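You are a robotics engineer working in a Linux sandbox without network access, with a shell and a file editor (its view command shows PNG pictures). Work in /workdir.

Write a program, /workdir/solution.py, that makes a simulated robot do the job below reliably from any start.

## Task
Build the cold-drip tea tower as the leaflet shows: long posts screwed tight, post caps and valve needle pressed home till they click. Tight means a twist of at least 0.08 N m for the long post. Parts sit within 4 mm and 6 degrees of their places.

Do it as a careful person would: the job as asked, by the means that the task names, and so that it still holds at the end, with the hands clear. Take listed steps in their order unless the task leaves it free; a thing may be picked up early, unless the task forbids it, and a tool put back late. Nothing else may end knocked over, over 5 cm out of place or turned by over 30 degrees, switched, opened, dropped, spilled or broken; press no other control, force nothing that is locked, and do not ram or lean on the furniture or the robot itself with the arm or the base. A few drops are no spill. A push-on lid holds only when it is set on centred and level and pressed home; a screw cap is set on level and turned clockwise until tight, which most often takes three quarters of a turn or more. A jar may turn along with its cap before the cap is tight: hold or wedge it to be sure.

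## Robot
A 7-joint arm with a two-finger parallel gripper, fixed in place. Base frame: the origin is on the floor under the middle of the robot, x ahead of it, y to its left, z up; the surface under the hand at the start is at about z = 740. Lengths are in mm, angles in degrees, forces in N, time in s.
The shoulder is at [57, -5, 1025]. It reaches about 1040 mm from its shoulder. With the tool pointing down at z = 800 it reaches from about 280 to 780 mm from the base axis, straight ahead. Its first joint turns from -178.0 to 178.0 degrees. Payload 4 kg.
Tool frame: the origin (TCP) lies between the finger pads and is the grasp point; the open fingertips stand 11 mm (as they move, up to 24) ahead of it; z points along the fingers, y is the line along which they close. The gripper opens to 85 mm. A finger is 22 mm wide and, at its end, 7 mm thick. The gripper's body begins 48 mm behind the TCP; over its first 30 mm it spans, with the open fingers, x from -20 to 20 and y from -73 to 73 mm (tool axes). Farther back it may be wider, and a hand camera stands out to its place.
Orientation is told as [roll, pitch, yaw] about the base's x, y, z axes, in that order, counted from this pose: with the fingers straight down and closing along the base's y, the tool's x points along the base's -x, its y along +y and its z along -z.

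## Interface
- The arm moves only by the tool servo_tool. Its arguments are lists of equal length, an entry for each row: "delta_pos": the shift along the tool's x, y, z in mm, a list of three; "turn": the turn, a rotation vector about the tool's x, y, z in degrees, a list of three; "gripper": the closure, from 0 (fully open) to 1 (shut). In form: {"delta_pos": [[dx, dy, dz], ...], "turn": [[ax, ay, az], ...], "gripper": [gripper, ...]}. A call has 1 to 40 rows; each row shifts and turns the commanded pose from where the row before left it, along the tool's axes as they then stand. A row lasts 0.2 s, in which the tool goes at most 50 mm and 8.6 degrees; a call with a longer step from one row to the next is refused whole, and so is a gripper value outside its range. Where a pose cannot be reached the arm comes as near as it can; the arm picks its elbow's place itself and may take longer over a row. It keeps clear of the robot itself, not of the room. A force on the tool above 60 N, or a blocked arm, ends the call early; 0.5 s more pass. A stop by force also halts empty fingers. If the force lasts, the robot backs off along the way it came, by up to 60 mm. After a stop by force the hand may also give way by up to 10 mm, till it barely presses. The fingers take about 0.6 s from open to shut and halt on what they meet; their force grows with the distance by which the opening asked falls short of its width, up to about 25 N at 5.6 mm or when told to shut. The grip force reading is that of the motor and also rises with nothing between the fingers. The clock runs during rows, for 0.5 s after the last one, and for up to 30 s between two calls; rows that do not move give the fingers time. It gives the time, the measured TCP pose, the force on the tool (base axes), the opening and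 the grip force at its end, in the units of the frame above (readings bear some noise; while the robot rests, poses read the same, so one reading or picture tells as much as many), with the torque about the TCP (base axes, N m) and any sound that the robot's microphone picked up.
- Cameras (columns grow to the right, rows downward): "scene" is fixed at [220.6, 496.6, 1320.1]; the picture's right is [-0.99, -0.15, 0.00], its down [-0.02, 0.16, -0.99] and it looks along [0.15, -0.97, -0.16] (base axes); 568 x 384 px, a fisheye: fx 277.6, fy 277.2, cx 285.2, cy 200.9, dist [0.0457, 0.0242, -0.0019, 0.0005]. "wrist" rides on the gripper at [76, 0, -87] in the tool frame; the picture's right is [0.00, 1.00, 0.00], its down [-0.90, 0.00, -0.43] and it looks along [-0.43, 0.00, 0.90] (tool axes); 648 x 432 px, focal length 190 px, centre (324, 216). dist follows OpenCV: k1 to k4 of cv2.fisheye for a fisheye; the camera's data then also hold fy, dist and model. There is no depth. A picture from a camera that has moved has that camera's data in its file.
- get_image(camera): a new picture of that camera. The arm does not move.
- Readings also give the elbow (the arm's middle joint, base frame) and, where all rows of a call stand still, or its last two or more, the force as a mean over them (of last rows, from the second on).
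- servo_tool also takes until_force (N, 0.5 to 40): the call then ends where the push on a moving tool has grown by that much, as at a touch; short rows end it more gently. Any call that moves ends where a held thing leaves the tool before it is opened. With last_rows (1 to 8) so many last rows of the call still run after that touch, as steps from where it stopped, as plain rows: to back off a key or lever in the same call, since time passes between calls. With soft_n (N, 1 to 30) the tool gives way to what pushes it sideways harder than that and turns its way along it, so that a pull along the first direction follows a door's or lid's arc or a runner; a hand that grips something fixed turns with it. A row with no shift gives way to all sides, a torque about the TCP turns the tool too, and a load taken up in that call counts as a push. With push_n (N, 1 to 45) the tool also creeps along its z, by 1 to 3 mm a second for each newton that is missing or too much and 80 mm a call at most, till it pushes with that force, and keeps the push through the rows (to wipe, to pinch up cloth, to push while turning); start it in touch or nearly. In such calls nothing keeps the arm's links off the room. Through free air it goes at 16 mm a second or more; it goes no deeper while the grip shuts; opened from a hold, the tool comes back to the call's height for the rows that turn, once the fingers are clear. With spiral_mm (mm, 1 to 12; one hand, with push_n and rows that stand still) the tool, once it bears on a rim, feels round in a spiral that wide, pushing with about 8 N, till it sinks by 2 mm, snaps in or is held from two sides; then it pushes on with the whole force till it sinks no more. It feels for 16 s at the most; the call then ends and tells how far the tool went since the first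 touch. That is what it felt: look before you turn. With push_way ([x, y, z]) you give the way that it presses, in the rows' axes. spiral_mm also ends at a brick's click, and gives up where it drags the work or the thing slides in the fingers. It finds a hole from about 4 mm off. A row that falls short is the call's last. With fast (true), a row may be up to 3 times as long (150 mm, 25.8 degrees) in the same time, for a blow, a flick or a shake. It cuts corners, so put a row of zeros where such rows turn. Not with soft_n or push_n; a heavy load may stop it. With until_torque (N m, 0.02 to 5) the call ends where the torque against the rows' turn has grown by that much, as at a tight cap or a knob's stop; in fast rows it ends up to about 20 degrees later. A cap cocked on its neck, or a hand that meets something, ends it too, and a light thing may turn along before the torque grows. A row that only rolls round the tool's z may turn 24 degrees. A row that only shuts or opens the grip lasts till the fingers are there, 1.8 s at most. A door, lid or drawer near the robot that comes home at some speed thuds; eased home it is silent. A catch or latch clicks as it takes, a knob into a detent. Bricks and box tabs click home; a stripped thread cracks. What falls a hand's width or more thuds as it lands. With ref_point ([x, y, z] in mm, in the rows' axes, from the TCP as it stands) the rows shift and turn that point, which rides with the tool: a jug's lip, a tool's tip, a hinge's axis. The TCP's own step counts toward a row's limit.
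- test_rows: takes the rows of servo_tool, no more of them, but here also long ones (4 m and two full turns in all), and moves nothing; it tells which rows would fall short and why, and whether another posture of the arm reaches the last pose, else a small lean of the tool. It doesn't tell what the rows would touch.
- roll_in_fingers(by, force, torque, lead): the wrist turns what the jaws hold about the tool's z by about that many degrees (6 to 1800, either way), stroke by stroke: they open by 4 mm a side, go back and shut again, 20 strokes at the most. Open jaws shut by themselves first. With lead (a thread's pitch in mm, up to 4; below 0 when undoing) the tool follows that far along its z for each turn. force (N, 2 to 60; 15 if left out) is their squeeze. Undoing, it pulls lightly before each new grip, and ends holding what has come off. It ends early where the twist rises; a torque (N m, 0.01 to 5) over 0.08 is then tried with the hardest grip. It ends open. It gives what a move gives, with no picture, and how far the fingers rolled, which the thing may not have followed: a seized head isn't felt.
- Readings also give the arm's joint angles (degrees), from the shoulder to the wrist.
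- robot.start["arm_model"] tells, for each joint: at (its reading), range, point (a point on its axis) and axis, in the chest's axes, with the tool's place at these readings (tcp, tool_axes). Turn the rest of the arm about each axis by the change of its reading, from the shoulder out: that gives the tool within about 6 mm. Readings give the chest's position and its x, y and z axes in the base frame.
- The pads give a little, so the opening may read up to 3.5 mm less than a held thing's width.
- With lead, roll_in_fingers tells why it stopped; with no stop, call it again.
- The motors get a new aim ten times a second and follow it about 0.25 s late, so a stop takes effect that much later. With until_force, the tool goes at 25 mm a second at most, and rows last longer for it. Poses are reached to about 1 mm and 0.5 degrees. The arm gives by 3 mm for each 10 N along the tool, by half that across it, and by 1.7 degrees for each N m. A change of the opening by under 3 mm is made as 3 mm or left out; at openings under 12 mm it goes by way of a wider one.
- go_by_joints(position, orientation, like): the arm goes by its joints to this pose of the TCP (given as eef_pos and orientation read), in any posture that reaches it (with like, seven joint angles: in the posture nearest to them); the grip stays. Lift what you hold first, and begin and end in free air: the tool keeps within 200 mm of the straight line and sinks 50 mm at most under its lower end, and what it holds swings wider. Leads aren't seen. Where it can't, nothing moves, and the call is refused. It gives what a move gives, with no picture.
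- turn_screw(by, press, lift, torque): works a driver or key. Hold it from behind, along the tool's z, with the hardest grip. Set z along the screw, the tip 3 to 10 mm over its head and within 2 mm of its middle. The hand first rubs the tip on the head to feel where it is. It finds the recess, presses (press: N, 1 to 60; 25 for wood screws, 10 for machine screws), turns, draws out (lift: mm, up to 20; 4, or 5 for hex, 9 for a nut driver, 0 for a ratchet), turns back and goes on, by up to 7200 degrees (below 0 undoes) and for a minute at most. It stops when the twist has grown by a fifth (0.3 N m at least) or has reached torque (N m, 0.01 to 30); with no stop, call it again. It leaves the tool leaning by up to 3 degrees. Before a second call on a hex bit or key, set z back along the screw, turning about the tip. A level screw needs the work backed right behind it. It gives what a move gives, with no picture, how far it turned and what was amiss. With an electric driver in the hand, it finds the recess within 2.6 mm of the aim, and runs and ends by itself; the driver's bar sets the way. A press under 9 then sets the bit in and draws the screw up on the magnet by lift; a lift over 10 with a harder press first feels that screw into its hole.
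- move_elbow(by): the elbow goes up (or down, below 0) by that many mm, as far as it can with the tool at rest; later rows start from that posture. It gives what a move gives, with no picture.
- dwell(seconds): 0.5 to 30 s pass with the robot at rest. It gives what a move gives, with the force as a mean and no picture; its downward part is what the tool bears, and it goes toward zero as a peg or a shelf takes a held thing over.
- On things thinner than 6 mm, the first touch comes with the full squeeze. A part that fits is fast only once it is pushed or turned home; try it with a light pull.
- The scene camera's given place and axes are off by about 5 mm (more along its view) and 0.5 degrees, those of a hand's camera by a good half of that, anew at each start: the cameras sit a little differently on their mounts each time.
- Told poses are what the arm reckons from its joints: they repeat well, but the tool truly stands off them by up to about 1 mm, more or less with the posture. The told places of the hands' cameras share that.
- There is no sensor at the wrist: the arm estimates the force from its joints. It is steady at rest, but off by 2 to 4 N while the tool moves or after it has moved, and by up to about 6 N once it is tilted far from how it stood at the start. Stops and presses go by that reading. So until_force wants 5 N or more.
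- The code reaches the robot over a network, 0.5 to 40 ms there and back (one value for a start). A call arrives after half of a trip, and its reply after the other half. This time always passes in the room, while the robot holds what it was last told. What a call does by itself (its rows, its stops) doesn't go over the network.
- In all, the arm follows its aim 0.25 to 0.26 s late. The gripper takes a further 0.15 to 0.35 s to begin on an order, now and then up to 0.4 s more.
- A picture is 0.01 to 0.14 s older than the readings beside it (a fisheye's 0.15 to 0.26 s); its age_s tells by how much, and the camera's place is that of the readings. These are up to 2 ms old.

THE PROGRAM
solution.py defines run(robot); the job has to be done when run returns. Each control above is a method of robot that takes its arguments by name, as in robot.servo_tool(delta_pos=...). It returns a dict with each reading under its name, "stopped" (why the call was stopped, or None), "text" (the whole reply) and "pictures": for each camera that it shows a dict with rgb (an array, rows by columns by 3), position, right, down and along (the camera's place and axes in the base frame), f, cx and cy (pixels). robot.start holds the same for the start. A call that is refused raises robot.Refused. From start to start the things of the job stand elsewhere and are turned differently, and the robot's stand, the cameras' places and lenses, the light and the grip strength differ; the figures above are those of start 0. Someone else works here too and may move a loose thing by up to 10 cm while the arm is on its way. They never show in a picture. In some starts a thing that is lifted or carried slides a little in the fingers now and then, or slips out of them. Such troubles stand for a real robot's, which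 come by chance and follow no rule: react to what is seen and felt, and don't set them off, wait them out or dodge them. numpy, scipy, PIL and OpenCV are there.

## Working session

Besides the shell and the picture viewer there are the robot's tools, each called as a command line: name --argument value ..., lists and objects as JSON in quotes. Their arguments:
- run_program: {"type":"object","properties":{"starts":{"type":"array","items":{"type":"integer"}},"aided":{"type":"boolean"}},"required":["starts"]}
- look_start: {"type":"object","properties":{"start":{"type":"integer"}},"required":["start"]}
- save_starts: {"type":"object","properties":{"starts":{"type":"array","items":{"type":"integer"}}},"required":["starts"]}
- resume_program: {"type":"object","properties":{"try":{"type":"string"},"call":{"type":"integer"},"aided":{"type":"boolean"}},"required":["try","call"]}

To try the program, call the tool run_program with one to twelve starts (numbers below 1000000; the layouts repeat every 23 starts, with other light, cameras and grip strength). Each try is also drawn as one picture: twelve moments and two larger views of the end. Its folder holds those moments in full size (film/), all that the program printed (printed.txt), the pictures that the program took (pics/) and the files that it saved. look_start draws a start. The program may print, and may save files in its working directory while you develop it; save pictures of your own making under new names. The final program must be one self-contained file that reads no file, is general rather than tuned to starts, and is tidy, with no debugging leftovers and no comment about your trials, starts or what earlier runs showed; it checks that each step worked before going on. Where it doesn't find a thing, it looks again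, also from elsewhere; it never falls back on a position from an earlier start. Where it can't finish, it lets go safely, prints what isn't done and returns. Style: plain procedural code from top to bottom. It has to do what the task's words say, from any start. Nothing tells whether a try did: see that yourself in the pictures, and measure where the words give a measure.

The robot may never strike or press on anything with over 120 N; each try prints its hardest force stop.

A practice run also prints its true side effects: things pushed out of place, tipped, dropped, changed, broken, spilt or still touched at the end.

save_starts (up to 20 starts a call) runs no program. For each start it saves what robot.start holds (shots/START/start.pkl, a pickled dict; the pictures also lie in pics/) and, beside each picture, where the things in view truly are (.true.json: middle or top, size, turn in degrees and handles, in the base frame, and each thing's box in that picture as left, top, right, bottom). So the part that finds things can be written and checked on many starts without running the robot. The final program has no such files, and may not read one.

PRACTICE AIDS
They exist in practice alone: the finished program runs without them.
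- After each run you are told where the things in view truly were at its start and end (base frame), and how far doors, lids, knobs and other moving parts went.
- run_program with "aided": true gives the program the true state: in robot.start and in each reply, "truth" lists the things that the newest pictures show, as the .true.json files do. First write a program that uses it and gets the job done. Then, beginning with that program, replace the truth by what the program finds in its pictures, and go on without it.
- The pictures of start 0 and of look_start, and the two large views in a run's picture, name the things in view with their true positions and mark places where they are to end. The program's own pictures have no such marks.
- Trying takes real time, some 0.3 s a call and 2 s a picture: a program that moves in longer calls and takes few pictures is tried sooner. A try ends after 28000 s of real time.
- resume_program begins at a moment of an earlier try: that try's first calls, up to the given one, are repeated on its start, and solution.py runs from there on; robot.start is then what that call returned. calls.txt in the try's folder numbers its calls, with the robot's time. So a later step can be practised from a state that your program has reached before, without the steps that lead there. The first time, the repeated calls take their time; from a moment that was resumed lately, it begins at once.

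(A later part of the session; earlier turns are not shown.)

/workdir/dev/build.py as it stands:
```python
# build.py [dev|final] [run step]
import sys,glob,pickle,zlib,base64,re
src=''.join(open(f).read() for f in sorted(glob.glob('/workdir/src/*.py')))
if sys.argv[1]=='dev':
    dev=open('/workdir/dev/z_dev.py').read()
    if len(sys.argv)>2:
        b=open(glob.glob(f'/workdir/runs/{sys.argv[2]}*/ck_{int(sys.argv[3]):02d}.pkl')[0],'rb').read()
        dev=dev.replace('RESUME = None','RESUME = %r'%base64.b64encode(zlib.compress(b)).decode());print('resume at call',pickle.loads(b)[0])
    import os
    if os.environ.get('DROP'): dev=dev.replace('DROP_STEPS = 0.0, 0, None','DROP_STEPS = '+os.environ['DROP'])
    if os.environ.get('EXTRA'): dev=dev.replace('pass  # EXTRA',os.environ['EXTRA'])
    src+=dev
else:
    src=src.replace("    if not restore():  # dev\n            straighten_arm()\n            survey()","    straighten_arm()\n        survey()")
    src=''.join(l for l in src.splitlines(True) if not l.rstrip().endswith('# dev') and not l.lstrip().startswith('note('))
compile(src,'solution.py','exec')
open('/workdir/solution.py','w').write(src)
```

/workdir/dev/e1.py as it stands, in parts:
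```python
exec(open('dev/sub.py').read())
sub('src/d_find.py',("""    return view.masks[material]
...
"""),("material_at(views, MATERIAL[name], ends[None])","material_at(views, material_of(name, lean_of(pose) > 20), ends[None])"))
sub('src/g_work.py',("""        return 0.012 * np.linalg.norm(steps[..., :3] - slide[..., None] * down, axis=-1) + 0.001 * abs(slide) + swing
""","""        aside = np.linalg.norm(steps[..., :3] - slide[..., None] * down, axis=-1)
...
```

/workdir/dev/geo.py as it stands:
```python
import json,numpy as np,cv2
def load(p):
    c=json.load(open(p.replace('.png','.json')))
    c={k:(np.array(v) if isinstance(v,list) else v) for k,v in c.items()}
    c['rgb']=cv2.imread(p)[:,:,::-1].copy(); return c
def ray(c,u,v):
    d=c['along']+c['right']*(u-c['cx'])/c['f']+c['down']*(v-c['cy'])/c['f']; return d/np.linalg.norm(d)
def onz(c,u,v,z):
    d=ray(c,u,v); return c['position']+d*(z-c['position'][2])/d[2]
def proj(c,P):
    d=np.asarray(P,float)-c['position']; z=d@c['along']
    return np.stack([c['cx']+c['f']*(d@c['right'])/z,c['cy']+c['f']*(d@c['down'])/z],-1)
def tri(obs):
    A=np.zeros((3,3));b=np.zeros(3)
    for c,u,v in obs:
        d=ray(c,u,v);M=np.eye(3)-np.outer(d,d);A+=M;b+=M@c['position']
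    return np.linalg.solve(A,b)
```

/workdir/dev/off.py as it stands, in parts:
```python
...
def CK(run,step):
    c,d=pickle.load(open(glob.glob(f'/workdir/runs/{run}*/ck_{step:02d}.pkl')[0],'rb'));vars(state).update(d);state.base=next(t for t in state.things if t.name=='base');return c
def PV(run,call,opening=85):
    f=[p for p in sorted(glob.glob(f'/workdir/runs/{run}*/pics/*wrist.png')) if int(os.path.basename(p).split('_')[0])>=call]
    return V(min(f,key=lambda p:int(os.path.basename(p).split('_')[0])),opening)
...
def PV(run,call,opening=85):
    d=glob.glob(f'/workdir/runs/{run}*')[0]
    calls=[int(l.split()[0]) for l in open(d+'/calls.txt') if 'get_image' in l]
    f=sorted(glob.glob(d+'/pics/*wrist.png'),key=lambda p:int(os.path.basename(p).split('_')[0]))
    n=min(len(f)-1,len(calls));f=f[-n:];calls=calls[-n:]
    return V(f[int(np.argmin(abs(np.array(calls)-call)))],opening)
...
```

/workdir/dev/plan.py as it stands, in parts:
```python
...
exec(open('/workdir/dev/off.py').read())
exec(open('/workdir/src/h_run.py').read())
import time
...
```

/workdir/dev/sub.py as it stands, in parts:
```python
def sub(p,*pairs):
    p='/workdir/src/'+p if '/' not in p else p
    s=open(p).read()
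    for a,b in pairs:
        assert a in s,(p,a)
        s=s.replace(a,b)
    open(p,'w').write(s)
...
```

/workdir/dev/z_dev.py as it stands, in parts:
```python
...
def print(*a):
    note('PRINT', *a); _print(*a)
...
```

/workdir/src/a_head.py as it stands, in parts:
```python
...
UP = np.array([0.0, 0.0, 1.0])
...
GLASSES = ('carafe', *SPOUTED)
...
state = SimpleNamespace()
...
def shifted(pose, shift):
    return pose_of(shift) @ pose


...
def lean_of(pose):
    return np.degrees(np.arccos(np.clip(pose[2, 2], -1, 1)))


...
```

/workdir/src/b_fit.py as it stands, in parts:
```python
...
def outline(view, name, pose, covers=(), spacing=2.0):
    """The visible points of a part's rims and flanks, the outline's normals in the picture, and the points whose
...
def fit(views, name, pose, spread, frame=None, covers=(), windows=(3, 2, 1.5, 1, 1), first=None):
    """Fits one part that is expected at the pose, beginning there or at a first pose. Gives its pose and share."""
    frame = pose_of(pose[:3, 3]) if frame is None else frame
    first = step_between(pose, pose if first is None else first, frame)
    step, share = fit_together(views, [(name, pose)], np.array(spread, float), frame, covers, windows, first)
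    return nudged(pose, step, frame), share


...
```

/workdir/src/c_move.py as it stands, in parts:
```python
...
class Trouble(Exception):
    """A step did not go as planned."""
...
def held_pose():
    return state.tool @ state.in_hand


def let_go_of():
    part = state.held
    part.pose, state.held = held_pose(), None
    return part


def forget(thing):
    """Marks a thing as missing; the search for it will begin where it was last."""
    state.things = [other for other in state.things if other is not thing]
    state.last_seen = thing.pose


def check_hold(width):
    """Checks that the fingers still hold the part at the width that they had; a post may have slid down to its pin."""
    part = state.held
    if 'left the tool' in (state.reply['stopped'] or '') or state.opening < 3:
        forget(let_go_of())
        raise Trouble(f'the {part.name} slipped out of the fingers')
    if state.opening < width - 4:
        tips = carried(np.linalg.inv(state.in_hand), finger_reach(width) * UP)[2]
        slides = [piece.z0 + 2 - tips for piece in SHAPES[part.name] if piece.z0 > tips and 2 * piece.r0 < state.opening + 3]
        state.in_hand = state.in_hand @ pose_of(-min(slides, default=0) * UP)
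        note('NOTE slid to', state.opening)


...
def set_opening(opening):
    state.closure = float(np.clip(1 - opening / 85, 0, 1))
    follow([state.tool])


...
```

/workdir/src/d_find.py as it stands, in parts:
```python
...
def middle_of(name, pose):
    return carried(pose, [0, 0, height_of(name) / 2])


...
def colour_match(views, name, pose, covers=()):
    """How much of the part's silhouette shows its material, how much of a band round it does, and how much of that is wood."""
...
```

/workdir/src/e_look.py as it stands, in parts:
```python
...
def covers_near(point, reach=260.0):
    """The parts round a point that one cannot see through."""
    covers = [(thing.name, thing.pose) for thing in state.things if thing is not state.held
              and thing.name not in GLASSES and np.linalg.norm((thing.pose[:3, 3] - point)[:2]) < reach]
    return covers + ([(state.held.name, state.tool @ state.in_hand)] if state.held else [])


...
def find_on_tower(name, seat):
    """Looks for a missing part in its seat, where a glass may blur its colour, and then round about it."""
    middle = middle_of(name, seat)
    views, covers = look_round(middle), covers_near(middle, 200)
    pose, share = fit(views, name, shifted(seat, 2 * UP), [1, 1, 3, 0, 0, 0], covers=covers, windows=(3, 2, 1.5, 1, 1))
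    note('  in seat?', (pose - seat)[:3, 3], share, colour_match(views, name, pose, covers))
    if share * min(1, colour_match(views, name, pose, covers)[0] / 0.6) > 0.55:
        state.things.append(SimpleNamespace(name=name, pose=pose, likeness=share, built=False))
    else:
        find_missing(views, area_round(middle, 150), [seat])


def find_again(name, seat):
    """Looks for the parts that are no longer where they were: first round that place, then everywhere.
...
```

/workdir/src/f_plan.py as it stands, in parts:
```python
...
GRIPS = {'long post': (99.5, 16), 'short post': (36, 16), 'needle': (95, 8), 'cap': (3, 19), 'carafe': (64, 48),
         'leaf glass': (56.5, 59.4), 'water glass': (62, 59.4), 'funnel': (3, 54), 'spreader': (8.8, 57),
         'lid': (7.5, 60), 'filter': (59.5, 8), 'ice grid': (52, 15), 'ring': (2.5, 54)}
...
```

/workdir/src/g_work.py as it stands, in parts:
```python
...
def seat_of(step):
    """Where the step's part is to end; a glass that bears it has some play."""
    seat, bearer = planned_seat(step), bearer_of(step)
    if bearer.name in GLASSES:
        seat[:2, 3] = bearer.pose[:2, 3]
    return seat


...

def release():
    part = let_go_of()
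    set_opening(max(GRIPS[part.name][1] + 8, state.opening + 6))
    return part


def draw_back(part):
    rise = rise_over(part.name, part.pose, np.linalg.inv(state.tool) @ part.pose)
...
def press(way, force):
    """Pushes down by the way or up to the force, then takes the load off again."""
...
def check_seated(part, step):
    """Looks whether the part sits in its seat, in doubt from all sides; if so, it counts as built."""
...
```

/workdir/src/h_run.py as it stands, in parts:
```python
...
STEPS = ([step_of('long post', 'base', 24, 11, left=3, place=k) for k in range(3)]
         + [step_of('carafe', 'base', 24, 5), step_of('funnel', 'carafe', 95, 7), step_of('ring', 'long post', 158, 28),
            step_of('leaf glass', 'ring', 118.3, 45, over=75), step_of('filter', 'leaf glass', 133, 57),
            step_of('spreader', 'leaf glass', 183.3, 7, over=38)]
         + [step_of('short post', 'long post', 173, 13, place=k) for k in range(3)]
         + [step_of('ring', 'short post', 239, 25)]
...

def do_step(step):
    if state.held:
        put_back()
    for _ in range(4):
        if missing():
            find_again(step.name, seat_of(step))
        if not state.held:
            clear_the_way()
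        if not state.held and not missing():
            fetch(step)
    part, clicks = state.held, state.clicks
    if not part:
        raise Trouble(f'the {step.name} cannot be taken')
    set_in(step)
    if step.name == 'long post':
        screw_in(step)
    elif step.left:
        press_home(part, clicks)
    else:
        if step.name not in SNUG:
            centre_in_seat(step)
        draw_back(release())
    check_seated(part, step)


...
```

```bash
cd /workdir && grep -h -B1 -A2 "left the tool" runs/05[0-9]_*/moves.txt runs/06[01]_*/moves.txt | sed -E 's/J \[[^]]*\] E \[[^]]*\]//' | cut -c1-190 | head -90
```

```text
119 servo_tool 4 456.0 [764.0, -152.2, 840.2] [-0.3, -19.8, 55.1]  F [-0.5, 0.9, -0.1] 48.0 None []
120 servo_tool 3 457.1 [763.8, -152.7, 878.4] [-0.4, -19.7, 55.1]  F [-1.6, 3.2, 0.1] 37.1 stopped in row 3: the held thing left the tool; the commanded pose is now the measured one []
121 servo_tool 7 459.0 [707.1, -189.3, 940.0] [-0.1, 0.1, 28.7]  F [-1.6, 1.3, -0.5] 0.0 None []
122 servo_tool 1 460.6 [707.0, -189.4, 939.8] [-0.1, 0.2, 28.7]  F [-1.7, 1.4, -0.5] 85.1 None []
--
147 servo_tool 4 508.9 [744.8, -135.5, 878.5] [-0.1, 0.3, 169.6]  F [-2.4, 1.2, 0.0] 48.0 None []
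148 servo_tool 25 510.9 [687.7, -109.2, 984.2] [-0.2, 0.4, 158.6]  F [-1.0, 1.1, 0.5] 0.0 stopped in row 6: the held thing left the tool; the commanded pose is now the measured one []
149 servo_tool 18 515.0 [631.3, -149.8, 939.8] [-0.1, -0.1, 30.6]  F [-2.3, 1.9, -0.3] 0.0 None []
150 servo_tool 1 516.5 [631.4, -149.8, 939.8] [-0.1, -0.1, 30.6]  F [-2.4, 1.8, -0.2] 84.8 None []
--
243 servo_tool 4 671.1 [587.2, -518.2, 829.3] [0.1, 10.0, 134.8]  F [-0.9, 0.6, -0.7] 58.9 None []
244 servo_tool 6 672.9 [587.5, -517.5, 877.8] [0.1, 10.1, 134.9]  F [-0.8, 2.0, 0.0] 65.3 FORCED: the held thing left the tool []
245 servo_tool 23 678.0 [519.2, -519.1, 940.1] [-11.0, -10.6, -2.4]  F [-2.0, 1.1, 0.7] 0.0 None []
246 servo_tool 1 679.6 [519.0, -519.2, 939.8] [-10.9, -10.6, -2.4]  F [-1.8, 1.7, 0.1] 85.1 None []
--
499 servo_tool 6 1074.7 [371.8, -404.2, 877.9] [0.0, -0.2, 130.0]  F [-2.3, 1.4, -1.3] 18.9 None []
500 servo_tool 21 1075.9 [444.8, -343.6, 928.9] [0.0, 0.1, 139.7]  F [-1.0, 3.0, 1.7] 0.0 stopped in row 4: the held thing left the tool; the commanded pose is now the measured one []
501 servo_tool 19 1080.3 [440.7, -273.8, 939.6] [-0.1, 0.0, -80.6]  F [-0.5, 2.0, 0.8] 0.0 None []
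502 servo_tool 1 1082.0 [440.7, -273.9, 939.6] [-0.1, 0.0, -80.6]  F [-0.4, 2.0, 0.7] 85.1 None []
--
228 servo_tool 4 613.2 [465.6, -312.1, 827.7] [0.0, -0.1, 144.6]  F [0.5, 0.2, -3.2] 58.8 None []
229 servo_tool 6 614.9 [465.7, -311.5, 877.5] [0.0, -0.1, 144.6]  F [-0.2, -2.0, -2.4] 65.9 FORCED: the held thing left the tool []
230 servo_tool 19 619.3 [456.8, -242.4, 940.8] [-0.1, -0.2, -76.2]  F [0.1, -1.9, -0.7] 0.0 None []
231 servo_tool 1 620.8 [456.9, -242.3, 940.6] [-0.2, -0.1, -76.2]  F [-0.1, -2.0, -0.5] 85.1 None []
--
386 servo_tool 4 878.1 [536.3, 400.0, 819.2] [0.1, -0.4, -150.1]  F [-0.1, 0.0, -1.1] 15.5 None []
387 servo_tool 4 879.3 [536.4, 400.1, 877.8] [0.0, -0.4, -150.1]  F [1.9, -0.9, -0.3] 0.0 stopped in row 4: the held thing left the tool; the commanded pose is now the measured one []
388 servo_tool 19 883.7 [530.2, 330.2, 940.6] [-0.1, -0.1, 80.0]  F [-1.0, -0.4, -0.9] 0.0 None []
389 servo_tool 1 885.2 [530.3, 330.2, 940.3] [-0.1, -0.1, 80.0]  F [-1.0, -0.4, -0.9] 85.1 None []
--
484 servo_tool 4 1032.0 [566.6, -181.7, 780.0] [0.2, 0.3, 160.2]  F [-0.1, -0.5, -2.5] 18.9 None []
485 servo_tool 6 1033.4 [565.7, -181.8, 868.9] [0.2, 0.3, 160.2]  F [2.6, -0.1, -1.3] 0.0 stopped in row 5: the held thing left the tool; the commanded pose is now the measured one []
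486 servo_tool 20 1038.0 [502.4, -211.8, 940.9] [-0.1, -0.2, 19.4]  F [1.0, -1.8, -0.7] 0.0 None []
487 servo_tool 1 1039.5 [502.7, -211.8, 939.9] [-0.1, -0.2, 19.5]  F [0.1, -1.9, -2.0] 85.1 None []
--
575 servo_tool 6 1194.4 [482.2, 101.3, 878.1] [-0.4, -0.3, -70.1]  F [-1.2, 0.3, -1.7] 18.5 None []
576 servo_tool 14 1197.8 [517.1, 65.3, 1044.1] [-0.3, 0.0, -106.8]  F [0.5, 0.1, -2.5] 24.8 FORCED: the held thing left the tool []
577 servo_tool 12 1200.8 [460.8, 107.8, 939.7] [-0.3, 0.1, -29.8]  F [-0.2, -0.5, 0.2] 0.0 None []
578 servo_tool 1 1202.3 [460.9, 107.9, 940.0] [-0.2, 0.1, -29.8]  F [-0.2, -0.5, 0.2] 85.1 None []
--
205 servo_tool 4 594.0 [621.2, 279.2, 775.0] [-0.1, -0.1, -105.4]  F [0.5, 0.8, -2.1] 53.1 None []
206 servo_tool 7 595.9 [620.9, 279.5, 861.0] [0.0, 0.0, -105.4]  F [-0.8, 0.2, -0.2] 60.5 FORCED: the held thing left the tool []
207 servo_tool 15 599.5 [505.0, 311.7, 940.4] [0.2, -0.2, -10.0]  F [-1.3, 0.1, -0.6] 0.0 None []
208 servo_tool 1 601.0 [505.1, 311.8, 940.2] [0.2, -0.1, -10.1]  F [-1.2, 0.1, -0.5] 85.1 None []
--
303 servo_tool 4 759.4 [545.1, -433.5, 780.9] [-0.1, 0.1, 159.9]  F [0.5, 1.5, -1.2] 56.8 None []
304 servo_tool 6 761.1 [544.7, -434.1, 858.8] [-0.2, -0.1, 159.9]  F [0.3, -0.1, -0.5] 63.7 FORCED: the held thing left the tool []
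305 servo_tool 22 766.1 [540.7, -364.2, 939.3] [0.0, -0.2, -82.4]  F [0.4, 0.6, -0.8] 0.0 None []
306 servo_tool 1 767.6 [540.8, -364.2, 939.3] [0.0, -0.2, -82.0]  F [0.4, 0.7, -1.4] 84.8 None []
--
120 servo_tool 4 456.9 [569.3, -255.4, 837.8] [-0.1, 0.3, 155.0]  F [-0.9, -0.5, -0.2] 46.4 None []
121 servo_tool 4 457.9 [569.3, -255.5, 878.8] [-0.1, 0.4, 155.0]  F [-0.9, -1.9, 0.7] 36.0 stopped in row 4: the held thing left the tool; the commanded pose is now the measured one []
122 servo_tool 19 462.3 [547.4, -189.4, 940.6] [0.3, -0.2, -66.1]  F [-1.4, -1.3, 0.1] 0.0 None []
123 servo_tool 1 463.8 [547.5, -189.6, 940.3] [0.2, 0.0, -66.1]  F [-0.1, -1.0, 0.5] 85.2 None []
--
295 servo_tool 4 709.9 [449.8, 498.7, 877.9] [0.0, 0.0, -149.9]  F [-0.8, 0.0, -3.4] 16.0 None []
297 servo_tool 13 713.3 [548.1, 278.8, 986.9] [0.0, 0.2, -158.7]  F [0.1, -0.5, -3.3] 21.6 FORCED: the held thing left the tool []
298 servo_tool 18 717.5 [574.9, 231.6, 989.9] [0.0, 0.0, 69.2]  F [-1.1, 1.3, -0.9] 0.0 None []
299 servo_tool 1 719.0 [575.0, 231.7, 990.0] [0.0, 0.0, 69.2]  F [-1.2, 1.1, -1.1] 85.3 None []
--
397 servo_tool 4 862.5 [366.4, 294.0, 775.3] [0.3, 0.1, 179.3]  F [-0.4, 0.3, -4.5] 53.2 None []
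398 servo_tool 7 864.5 [365.9, 294.2, 861.6] [-0.1, 0.0, 179.4]  F [0.4, -0.6, -0.7] 59.6 FORCED: the held thing left the tool []
399 servo_tool 15 868.0 [369.7, 274.1, 939.4] [0.2, 0.3, 86.4]  F [-0.3, 0.5, -0.6] 0.0 None []
400 servo_tool 1 869.8 [369.7, 275.1, 939.8] [0.0, 0.1, 86.4]  F [0.6, 1.2, -1.4] 85.3 None []
--
560 servo_tool 3 1126.0 [399.1, 494.6, 905.3] [0.1, -0.2, -125.2]  F [2.0, 0.5, -1.9] 8.0 None []
562 servo_tool 9 1128.6 [430.2, 425.6, 1035.9] [0.1, -0.3, -131.5]  F [-1.1, 0.2, -2.2] 14.4 FORCED: the held thing left the tool []
563 servo_tool 19 1132.9 [434.3, 355.3, 941.2] [-0.2, 0.0, 88.5]  F [-0.2, 1.1, -0.8] 0.0 None []
564 servo_tool 1 1134.4 [434.9, 355.8, 940.4] [-0.2, 0.0, 88.5]  F [-0.4, 1.0, -0.3] 85.3 None []
--
662 servo_tool 4 1306.4 [418.2, -267.5, 828.1] [0.4, 0.0, 144.9]  F [1.0, -1.4, -1.3] 14.4 None []
663 servo_tool 6 1308.1 [418.6, -267.9, 878.2] [0.4, -0.1, 144.9]  F [0.4, -0.1, -3.3] 20.9 FORCED: the held thing left the tool []
664 servo_tool 19 1312.5 [407.5, -199.1, 939.2] [-0.1, 0.2, -74.6]  F [-0.6, -0.3, 0.5] 0.0 None []
665 servo_tool 1 1314.0 [407.5, -199.1, 939.1] [-0.1, 0.2, -74.6]  F [-0.7, -0.3, 0.6] 85.3 None []
--
416 servo_tool 4 909.3 [498.1, -99.7, 782.0] [0.1, -20.0, 84.7]  F [-0.1, 1.1, 0.6] 18.3 None []
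417 servo_tool 8 911.4 [497.3, -100.0, 878.1] [0.0, -19.9, 84.7]  F [1.4, 1.7, 2.0] 24.9 FORCED: the held thing left the tool []
418 servo_tool 14 914.8 [439.1, -134.6, 939.6] [0.3, -0.2, 25.7]  F [0.0, 0.4, 1.4] 0.0 None []
419 servo_tool 1 916.4 [439.1, -134.6, 939.5] [0.3, -0.2, 25.8]  F [0.2, 0.3, 1.4] 85.2 None []
--
416 servo_tool 4 891.8 [427.9, -370.2, 779.0] [0.1, -0.1, 134.9]  F [0.9, -0.4, 1.1] 18.9 None []
417 servo_tool 8 894.0 [427.0, -369.3, 877.6] [0.1, 0.4, 134.9]  F [0.8, -0.1, 0.8] 24.8 FORCED: the held thing left the tool []
418 servo_tool 19 898.3 [427.8, -300.1, 940.7] [-0.1, 0.0, -84.1]  F [-0.8, -0.3, 1.1] 0.0 None []
419 servo_tool 1 900.2 [427.8, -300.0, 940.5] [-0.1, 0.1, -84.1]  F [-0.9, -0.4, 1.1] 85.2 None []
--
521 servo_tool 4 1061.7 [318.5, -445.2, 878.5] [0.1, -0.1, 119.7]  F [-0.9, -1.1, -0.1] 14.8 None []
522 servo_tool 26 1065.0 [480.8, -234.0, 1079.1] [0.4, -0.1, 149.7]  F [0.3, 0.4, 0.6] 0.0 stopped in row 14: the held thing left the tool; the commanded pose is now the measured one []
523 servo_tool 19 1069.3 [412.9, -253.8, 940.8] [0.2, 0.0, 9.2]  F [-0.4, -0.5, -0.2] 0.0 None []
524 servo_tool 1 1070.8 [412.9, -253.9, 940.9] [0.2, 0.0, 9.3]  F [-0.4, -0.5, -0.3] 85.2 None []
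--
```

```bash
cd /workdir && sed -n 1,66p src/d_find.py; sed -n 156,226p src/d_find.py; sed -n 1,14p src/f_plan.py; sed -n 160,222p src/b_fit.py
```

```text
# ---------------------------------------------------------------- finding things

KIT = {'base': 1, 'ring': 2, 'long post': 3, 'short post': 3, 'needle': 1, 'carafe': 1, 'leaf glass': 1,
       'water glass': 1, 'funnel': 1, 'spreader': 1, 'lid': 1, 'filter': 1, 'ice grid': 1, 'cap': 3}
MATERIAL = {'base': 'wood', 'ring': 'wood', 'lid': 'wood', 'long post': 'brass', 'short post': 'brass',
            'needle': 'copper', 'carafe': 'glass', 'leaf glass': 'glass', 'water glass': 'glass',
            'funnel': 'grey', 'filter': 'grey', 'ice grid': 'grey', 'spreader': 'green', 'cap': 'black'}
# The tilts at which a part can rest on the table.
RESTS = {'ring': (0,), 'long post': (0, 90), 'short post': (0, 90), 'needle': (90,), 'cap': (0, 90, 125, 180),
         'carafe': (0, 90, 106.6, 180), 'leaf glass': (0, 83.7, 180), 'water glass': (0, 90, 180), 'funnel': (0, 180),
         'spreader': (0, 180), 'lid': (0, 180), 'filter': (0, 104), 'ice grid': (0, 106)}
CELL = 3.0


def hues(image):
    """Red and blue against green, and brightness, all as logarithms."""
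    logs = np.log(cv2.GaussianBlur(image.astype(np.float32), (0, 0), 0.92) + 4)
    return np.stack([logs[..., 0] - logs[..., 1], logs[..., 2] - logs[..., 1], logs.mean(-1)], -1)


def plane(xs, ys, z):
    return np.stack([*np.meshgrid(xs, ys, indexing='ij'), np.full((len(xs), len(ys)), z)], -1)


def table_hue(view):
    points = plane(np.arange(350, 850, 8), np.arange(-450, 450, 8), TABLE).reshape(-1, 3)
    found = sample(hues(view.image), project(view, points[in_sight(view, points)])[None])[0]
    alike = np.linalg.norm((found[::20, None] - found[None]) * [1, 1, 0.1], axis=2) < 0.03
    return np.median(found[alike[alike.sum(1).argmax()]], 0)


def material_in(view, material):
    """For each pixel, how much it looks like the material, from 0 to 255."""
    if material not in view.masks:
        red, blue, light = np.moveaxis(hues(view.image) - state.table_hue, 2, 0)

        def over(value, width=0.03):
            return np.clip(0.5 + value / width, 0, 1)

        darker = cv2.medianBlur(np.clip(160 + 80 * light, 0, 255).astype(np.uint8), 61) / 80 - 2 - light
        masks = dict(
            table=over(0.04 - np.hypot(red, 0.8 * blue), 0.015) * over(light + 0.8, 0.2),
            wood=over(red - 0.06) * over(blue + 1.1 * red + 0.06) * over(-0.1 - light, 0.2),
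            pale=over(red - 0.05) * over(-blue - 0.1) * over(blue + 0.6) * over(light + 0.7, 0.2) * over(-blue - red),
            brass=over(-blue - 0.55, 0.2) * over(red - 0.03) * over(-0.42 * blue - red + 0.05, 0.1),
            copper=over(red - 0.36, 0.1) * over(red + 0.5 * blue, 0.1),
            glass=over(-red - 0.035, 0.02) * over(red + 0.22) * over(blue + 0.01) * over(0.2 - blue) * over(light + 0.85, 0.2),
            grey=over(blue - 0.06) * over(0.01 - red) * over(light + 1.1, 0.2),
            green=over(-red - 0.22, 0.1) * over(0.05 - blue),
            black=over(-0.6 - light, 0.3) * over(darker - 0.35, 0.2) * over(0.1 - red) * over(blue + 0.08))
        mirrored = over(darker - 0.14, 0.1) * over(0.12 - red, 0.06) * over(red + 0.12) * over(light + 1.5, 0.2)
        masks['any wood'] = np.maximum(masks['wood'], masks['pale'])
        masks['steel'] = np.maximum(masks['grey'], mirrored)
        ruddy = (over(red - 0.18, 0.1) * over(red + 0.9 * blue - 0.01, 0.08) * over(-blue - 0.06, 0.06)).astype(np.float32)
        broad = cv2.dilate(cv2.erode(ruddy, np.ones((17, 17))), np.ones((23, 23)))
        masks['slim copper'] = np.maximum(ruddy - broad, 0) * over(light + 1.7, 0.2)
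        view.masks.update({key: np.round(255 * mask).astype(np.uint8) for key, mask in masks.items()})
    return view.masks[material]


def material_of(name, fallen):
    """On its side, metal mirrors the table: steel then only stands out as darker, and copper has the hue of wood."""
    return {'filter': 'steel', 'ice grid': 'steel', 'needle': 'slim copper'}.get(name, MATERIAL[name]) if fallen else MATERIAL[name]

    return sorted(useful, key=lambda view: np.linalg.norm(view.camera[:3, 3] - point))[:count]


def body_points(name):
    """Points that show the part's material from any side."""
    points = []
    for z, radius in sections(name):
        angle = np.linspace(0, 2 * np.pi, 12, endpoint=False)
        points.append(np.c_[0.68 * radius * np.cos(angle), 0.68 * radius * np.sin(angle), z + 0 * angle])
    return np.concatenate(points)


def silhouette(view, name, pose):
    mask = np.zeros(view.image.shape[:2], np.uint8)
    angle = np.linspace(0, 2 * np.pi, 24, endpoint=False)
    circle = np.c_[np.cos(angle), np.sin(angle)]
    for piece in SHAPES[name]:
        rims = carried(pose, np.r_[np.c_[piece.at + piece.r0 * circle, piece.z0 + 0 * angle],
                                   np.c_[piece.at + piece.r1 * circle, piece.z1 + 0 * angle]])
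        if in_camera(view, rims)[:, 2].min() > 10:
            cv2.fillConvexPoly(mask, cv2.convexHull(np.round(16 * project(view, rims)).astype(np.int32)), 1, shift=4)
    return mask


def colour_match(views, name, pose, covers=()):
    """How much of the part's silhouette shows its material, how much of a band round it does, and how much of that is wood."""
    sums = np.zeros((3, 2))
    for view in views:
        free = open_pixels(view) > 0
        for cover in covers:
            if behind_shape(carried(pose, body_points(name)), view.camera[:3, 3], SHAPES[cover[0]], cover[1], 0).any():
                free &= silhouette(view, *cover) == 0
        body = silhouette(view, name, pose)
        core, near, far = (cv2.erode(body, np.ones((3, 3))), *(cv2.dilate(body, np.ones((k, k))) for k in (3, 9)))
        own = material_of(name, lean_of(pose) > 20)
        for row, (material, region) in enumerate(((own, core > 0), (own, far > near), ('any wood', far > near))):
            values = material_in(view, material)[region & free]
            sums[row] += values.sum() / 255, len(values)
    return sums[:, 0] / (sums[:, 1] + 10)


def likeness(views, name, pose, share, covers=()):
    """How like the part the pictures look at the pose, from 0 to 1; share tells of its outline.

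    Glass and bare steel show weaker outlines, and glass loses its hue in front of wood.
    """
    inside, outside, wood = colour_match(views, name, pose, covers)
    faint = material_of(name, lean_of(pose) > 20) in ('glass', 'steel')
    due = max(0.3, 0.9 - wood) if name in GLASSES else 0.6
    return min(1.0, share * (1.5 if faint else 1)) * min(1.0, inside / due) * (1 - 0.8 * outside)


def turned_to_marks(views, name, pose, covers=()):
    """Turns the base or a ring about its axis till its three studs or holes lie on those in the pictures."""
    tries = [pose @ standing(0, 0, 0, yaw) for yaw in range(-60, 60, 12)]
    return max((search(views, name + ' marks', pose, {5: span(6, 0.5)}, pose, covers) for pose in tries), key=lambda pair: pair[1])[0]


def settle(views, name, pose, reach, covers=()):
    """Fits a part that rests about at the pose. Gives the pose and how like the part it looks, from 0 to 1."""
    frame = pose_of(middle_of(name, pose))
    pose, _ = search(views, name, pose, {0: span(reach, 1.5), 1: span(reach, 1.5)}, frame, covers)
    on_side = 10 < lean_of(pose) < 170
    pose, share = fit(views, name, pose, np.array([3, 3, 0, 0, 0, 3 if on_side else 0]), frame, covers, (2, 1.5, 1))
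    if name in ('base', 'ring'):
        pose = turned_to_marks(views, name, pose, covers)
        pose, share = fit(views, name, pose, np.array([2, 2, 0, 0, 0, 2]), covers=covers, windows=(1.5, 1))
    return pose, likeness(views, name, pose, share, covers)


def candidates(views, name, xs, ys, free, layers):


# ---------------------------------------------------------------- choosing a grip

# How high over its foot the fingertips take a part, and how wide it is there.
GRIPS = {'long post': (99.5, 16), 'short post': (36, 16), 'needle': (95, 8), 'cap': (3, 19), 'carafe': (64, 48),
         'leaf glass': (56.5, 59.4), 'water glass': (62, 59.4), 'funnel': (3, 54), 'spreader': (8.8, 57),
         'lid': (7.5, 60), 'filter': (59.5, 8), 'ice grid': (52, 15), 'ring': (2.5, 54)}
RING_WALL = 50.7
MOST_LEAN = 73.0
# The wrist's preferred turn changes with each setback in a step, so that a new attempt comes from another side.
LIKED_TURNS = (0, 0, 70, -70, 35, -35, 105, -105)


    return np.c_[rate @ frame[:3, :3], turning @ frame[:3, :3]]


def match_weights(distance, weight, window):
    """Weights that shut out edges far from the outline; neighbouring points count as partly one."""
    return 2.0 * weight / (1 + (distance / (0.3 * window + 0.05)) ** 2)


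def fit_together(views, parts, spread, frame, covers=(), windows=(3, 2, 1.5, 1, 1), first=np.zeros(6)):
    """Moves the outlines of (name, pose) pairs as one body onto the pictures' edges, beginning at a first step.

    spread says how far the body may be off in the six ways of the frame (0: not at all).
    Gives the step in these six ways and the share of the outlines that lies on an edge.
    """
    stiffness = 1 / np.maximum(spread, 1e-3) ** 2
    gone, drawn_at, share = first, np.inf, 0.0
    for window in windows:
        if abs(gone - drawn_at).max() > 0.7:
            drawn_at, undo = gone, np.linalg.inv(nudged(np.eye(4), gone, frame))
            lines = [(view, *outline(view, name, nudged(pose, gone, frame), [cover for cover in covers if cover[1] is not pose]))
                     for view in views for name, pose in parts]
            lines = [line for line in lines if len(line[1])]
        if sum(len(line[1]) for line in lines) < 12:
            return gone, 0.0
        since = nudged(undo, gone, frame)
        rate = np.concatenate([pixel_rates(view, carried(since, movers), normals, frame) for view, _, normals, movers in lines])
        distance, weight = np.hstack([nearest_edges(view, carried(since, points), normals, window) for view, points, normals, _ in lines])
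        step = np.zeros(6)
        for _ in range(4):
            weighted = rate.T * match_weights(distance - rate @ step, weight, window)
            step = np.linalg.solve(weighted @ rate + np.diag(stiffness), weighted @ distance - stiffness * gone)
        gone = gone + step
        share = float(np.mean(np.minimum(2 * weight, 1) * (abs(distance - rate @ step) < 0.7)))
    return gone, share


def step_between(pose, other, frame):
    move = np.linalg.inv(frame) @ other @ np.linalg.inv(pose) @ frame
    return np.r_[move[:3, 3], turn_of(move[:3, :3])]


def fit(views, name, pose, spread, frame=None, covers=(), windows=(3, 2, 1.5, 1, 1), first=None):
    """Fits one part that is expected at the pose, beginning there or at a first pose. Gives its pose and share."""
    frame = pose_of(pose[:3, 3]) if frame is None else frame
    first = step_between(pose, pose if first is None else first, frame)
    step, share = fit_together(views, [(name, pose)], np.array(spread, float), frame, covers, windows, first)
    return nudged(pose, step, frame), share


def outline_scores(views, name, pose, moves, covers=()):
    """How well the part's outline lies on edges after each of the moves (poses applied in the base frame)."""
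    total, count = np.zeros(len(moves)), 0
    for view in views:
        points, normals, _ = outline(view, name, pose, covers, spacing=3.0)
        if len(points):
            moved = points @ moves[:, :3, :3].transpose(0, 2, 1) + moves[:, None, :3, 3]
            strength = edge_strength(view, project(view, moved), normals[None])
            total += (strength ** 2 / (strength ** 2 + 16)).sum(1)
            count += len(points)
    return total / max(count, 30)


def grid_steps(ranges):
```

```bash
cd /workdir && cat > dev/q.py <<'EOF'
exec(open('/workdir/dev/off.py').read())
note=lambda *a:0
import collections
R=collections.defaultdict(lambda:[[],[]])
for run in ['061_start%d'%k for k in (145,146,147,148,149,150,152,153)]:
    for k in range(1,20):
        try: c=CK(run,k)
        except Exception as e: continue
        v=PV(run,c,60);state.held=None
        for j,which in ((k,0),(k-1,1)):
            step=STEPS[j];seat=seat_of(step)
            keep=state.things
            if which:
                me=min((t for t in keep if t.name==step.name and t.built),key=lambda t:np.linalg.norm((t.pose-seat)[:3,3]))
                state.things=[t for t in keep if t is not me]
            covers=covers_near(middle_of(step.name,seat),200)
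            pose,share=fit([v],step.name,shifted(seat,2*UP),[1,1,3,0,0,0],covers=covers,windows=(3,2,1.5,1,1))
            R[j][which].append((round(share,2),round(float(colour_match([v],step.name,pose,covers)[0]),1)))
            state.things=keep
for j in sorted(R):
    print(j,STEPS[j].name);print('   empty',' '.join('%.2f/%.1f'%x for x in R[j][0]));print('   in   ',' '.join('%.2f/%.1f'%x for x in R[j][1]))
EOF
python dev/q.py
```

```text
0 long post
   empty 
   in    0.91/0.7 0.87/0.6 0.89/0.6 0.90/0.6 0.91/0.6 0.87/0.6 0.88/0.6 0.83/0.6
1 long post
   empty 0.17/0.0 0.18/0.0 0.13/0.0 0.10/0.0 0.09/0.0 0.17/0.0 0.09/0.0 0.11/0.0
   in    0.81/0.7 0.89/0.7 0.73/0.7 0.85/0.6 0.70/0.6 0.67/0.7 0.65/0.7 0.73/0.7
2 long post
   empty 0.33/0.0 0.45/0.0 0.28/0.0 0.41/0.0 0.07/0.0 0.31/0.0 0.34/0.0 0.18/0.0
   in    0.77/0.5 0.83/0.6 0.83/0.6 0.76/0.6 0.81/0.6 0.73/0.6 0.83/0.6 0.85/0.6
3 carafe
   empty 0.33/0.0 0.36/0.0 0.21/0.0 0.33/0.0 0.29/0.0 0.41/0.0 0.28/0.0 0.22/0.0
   in    0.45/0.4 0.61/0.5 0.61/0.4 0.56/0.4 0.57/0.3 0.56/0.5 0.62/0.5 0.49/0.4
4 funnel
   empty 0.24/0.3 0.33/0.3 0.25/0.3 0.30/0.3 0.26/0.3 0.21/0.4 0.25/0.3 0.27/0.3
   in    0.85/1.0 0.89/1.0 0.81/0.9 0.85/0.9 0.80/0.9 0.86/1.0 0.71/1.0 0.78/0.9
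5 ring
   empty 0.18/0.3 0.17/0.2 0.24/0.2 0.20/0.3 0.24/0.3 0.08/0.3 0.15/0.3 0.25/0.3
   in    0.93/0.9 0.91/0.9 0.91/0.9 0.91/0.9 0.87/0.9 0.88/0.9 0.92/0.9 0.90/0.9
6 leaf glass
   empty 0.20/0.0 0.19/0.0 0.21/0.0 0.22/0.0 0.25/0.0 0.25/0.0 0.22/0.0 0.25/0.0
   in    0.77/0.0 0.43/0.9 0.69/0.7 0.67/0.0 0.71/0.0 0.65/0.7 0.61/0.0 0.69/0.0
7 filter
   empty 0.33/0.6 0.36/0.8 0.50/0.8 0.42/0.7 0.39/0.7 0.45/0.8 0.43/0.0 0.46/0.0
   in    0.80/0.7 0.77/0.7 0.80/0.7 0.84/0.8 0.86/0.7 0.82/0.7 0.85/0.8 0.79/0.7
8 spreader
   empty 0.41/0.0 0.42/0.0 0.35/0.0 0.43/0.0 0.45/0.0 0.39/0.0 0.40/0.0 0.37/0.0
   in    1.00/1.0 0.98/1.0 0.99/1.0 0.98/1.0 0.98/1.0 0.99/1.0 0.98/1.0 0.99/1.0
9 short post
   empty 0.00/0.0 0.25/0.3 0.45/0.3 0.00/0.0 0.00/0.0 0.00/0.0 0.00/0.0 0.00/0.0
   in    0.77/0.7 0.84/0.7 0.80/0.7 0.80/0.6 0.80/0.6 0.76/0.6 0.79/0.7 0.74/0.6
10 short post
   empty 0.12/0.0 0.11/0.0 0.10/0.0 0.09/0.0 0.23/0.1 0.11/0.0 0.07/0.0 0.15/0.0
   in    0.84/0.7 0.80/0.6 0.73/0.6 0.79/0.7 0.76/0.7 0.81/0.6 0.76/0.7 0.65/0.6
11 short post
   empty 0.17/0.0 0.06/0.1 0.10/0.1 0.07/0.0 0.11/0.0 0.14/0.0 0.09/0.0 0.15/0.0
   in    0.84/0.7 0.86/0.7 0.80/0.8 0.83/0.6 0.80/0.7 0.79/0.7 0.84/0.7 0.77/0.8
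12 ring
   empty 0.10/0.4 0.11/0.3 0.14/0.3 0.23/0.4 0.24/0.4 0.19/0.3 0.17/0.3 0.10/0.3
   in    0.94/0.8 0.93/0.9 0.91/0.8 0.90/0.8 0.91/0.9 0.91/0.9 0.92/0.9 0.91/0.8
13 cap
   empty 0.28/0.0 0.17/0.0 0.13/0.0 0.14/0.0 0.22/0.0 0.12/0.2 0.13/0.0 0.16/0.1
   in    0.72/0.5 0.67/0.6 0.70/0.5 0.73/0.6 0.75/0.5 0.70/0.5 0.68/0.5 0.59/0.5
14 cap
   empty 0.24/0.0 0.31/0.0 0.26/0.0 0.16/0.0 0.17/0.0 0.15/0.0 0.26/0.0 0.12/0.0
   in    0.80/0.7 0.83/0.6 0.78/0.5 0.58/0.6 0.92/0.5 0.64/0.6 0.73/0.5 0.59/0.5
15 cap
   empty 0.12/0.0 0.08/0.0 0.07/0.0 0.14/0.0 0.14/0.0 0.15/0.0 0.21/0.0 0.09/0.0
   in    0.87/0.8 0.89/0.6 0.98/0.6 0.69/0.4 0.80/0.6 0.87/0.7 0.88/0.6 0.82/0.6
16 water glass
   empty 0.22/0.0 0.30/0.0 0.14/0.6 0.25/0.0 0.27/0.0 0.24/0.0 0.28/0.0 0.21/0.0
   in    0.63/0.2 0.62/0.2 0.58/0.3 0.49/0.4 0.62/0.2 0.55/0.4 0.60/0.3 0.63/0.2
17 needle
   empty 0.29/0.0 0.31/0.0 0.38/0.0 0.40/0.0 0.37/0.0 0.44/0.0 0.46/0.0 0.39/0.0
   in    0.79/0.6 0.83/0.7 0.77/0.6 0.82/0.5 0.84/0.7 0.79/0.6 0.81/0.5 0.76/0.7
18 ice grid
   empty 0.53/0.5 0.49/0.5 0.59/0.4 0.51/0.6 0.57/0.4 0.39/0.5 0.50/0.7 0.54/0.4
   in    0.82/0.9 0.78/0.9 0.80/0.8 0.76/0.9 0.79/0.8 0.79/0.9 0.79/0.9 0.79/0.8
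19 lid
   empty 0.62/0.2 0.56/0.1 0.59/0.1 0.45/0.1 0.54/0.2 0.61/0.1 0.62/0.1 0.52/0.2
   in    
```

```bash
cd /workdir && cp -r src src_bak_062 && cat > dev/e.py <<'EOF'
exec(open('dev/sub.py').read())
sub('src/c_move.py',
('''    """Checks that the fingers still hold the part at the width that they had; a post may have slid down to its pin."""
''','''    """Checks that the fingers still hold the part at the width that they had; a post may have slid down to its pin.

    After a slip the fingers open, since the part may have come to stand between them.
    """
'''),
('''        forget(let_go_of())
        raise Trouble(f'the {part.name} slipped''','''        forget(release())
        raise Trouble(f'the {part.name} slipped'''),
('''def let_go_of():
    part = state.held
    part.pose, state.held = held_pose(), None
    return part
''','''def release():
    part = state.held
    part.pose, state.held = held_pose(), None
    set_opening(max(GRIPS[part.name][1] + 8, state.opening + 6))
    return part
'''))
sub('src/g_work.py',
('''def release():
    part = let_go_of()
    set_opening(max(GRIPS[part.name][1] + 8, state.opening + 6))
    return part


''',''))
sub('src/e_look.py',
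('''    """Looks for a missing part in its seat, where a glass may blur its colour, and then round about it."""
''','''    """Looks for a missing part in its seat, and then round about it.

    In the seat only the outline counts, since glass blurs the colours. The empty glass shows much of the lid's outline.
    """
'''),
('''    if share * min(1, colour_match(views, name, pose, covers)[0] / 0.6) > 0.55:
''','''    if share > (0.45 if name in GLASSES else 0.78 if name == 'lid' else 0.67):
'''))
sub('src/h_run.py',
('''            find_again(step.name, seat_of(step))
''','''            find_again(step.name, seat_of(step))
            for part in state.things:
                if has_dropped_in(part, step):
                    return check_seated(part, step)
'''),
('''def do_step(step):
''','''def has_dropped_in(part, step):
    """Tells whether a part that got away has come to sit in the step's seat, with nothing left to screw or press."""
    off = (part.pose - seat_of(step))[:3, 3]
    return part.name == step.name and not part.built and not step.left and lean_of(part.pose) < 2 and np.linalg.norm(off) < 2.5


def do_step(step):
'''))
EOF
python dev/e.py; grep -n "let_go_of" src/*.py; grep -h -A12 "STEP 19" runs/061_start14*/log.txt | grep seated; DROP="-0.55,1,None" python dev/build.py dev
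```

```text
(no output)
```

```bash
cd /workdir && for d in runs/061_start14*; do awk '/STEP 19/{f=1} f&&/seated/' $d/log.txt; done; DROP="-0.7,2,(0,3,4,5,6,7,8,9,12,13,16,17,18,19)" python dev/build.py dev; grep -n "^DROP_RATE" solution.py; python -m py_compile solution.py && echo ok
```

```text
[540]   seated [-0.04  0.57] 0.87 off seat [0.05 0.51]
[554]   seated [-0.37 -0.65] 0.91 off seat [0.08 0.05]
[588]   seated [-0.36  0.46] 0.87 off seat [-0.43 -0.21]
[579]   seated [ 0.29 -0.  ] 0.79 off seat [0.04 0.24]
[554]   seated [-0.62  0.18] 0.94 off seat [-0.32 -0.22]
2261:DROP_RATE, DROP_SALT, DROP_STEPS = -0.7,2,(0,3,4,5,6,7,8,9,12,13,16,17,18,19)
ok
```

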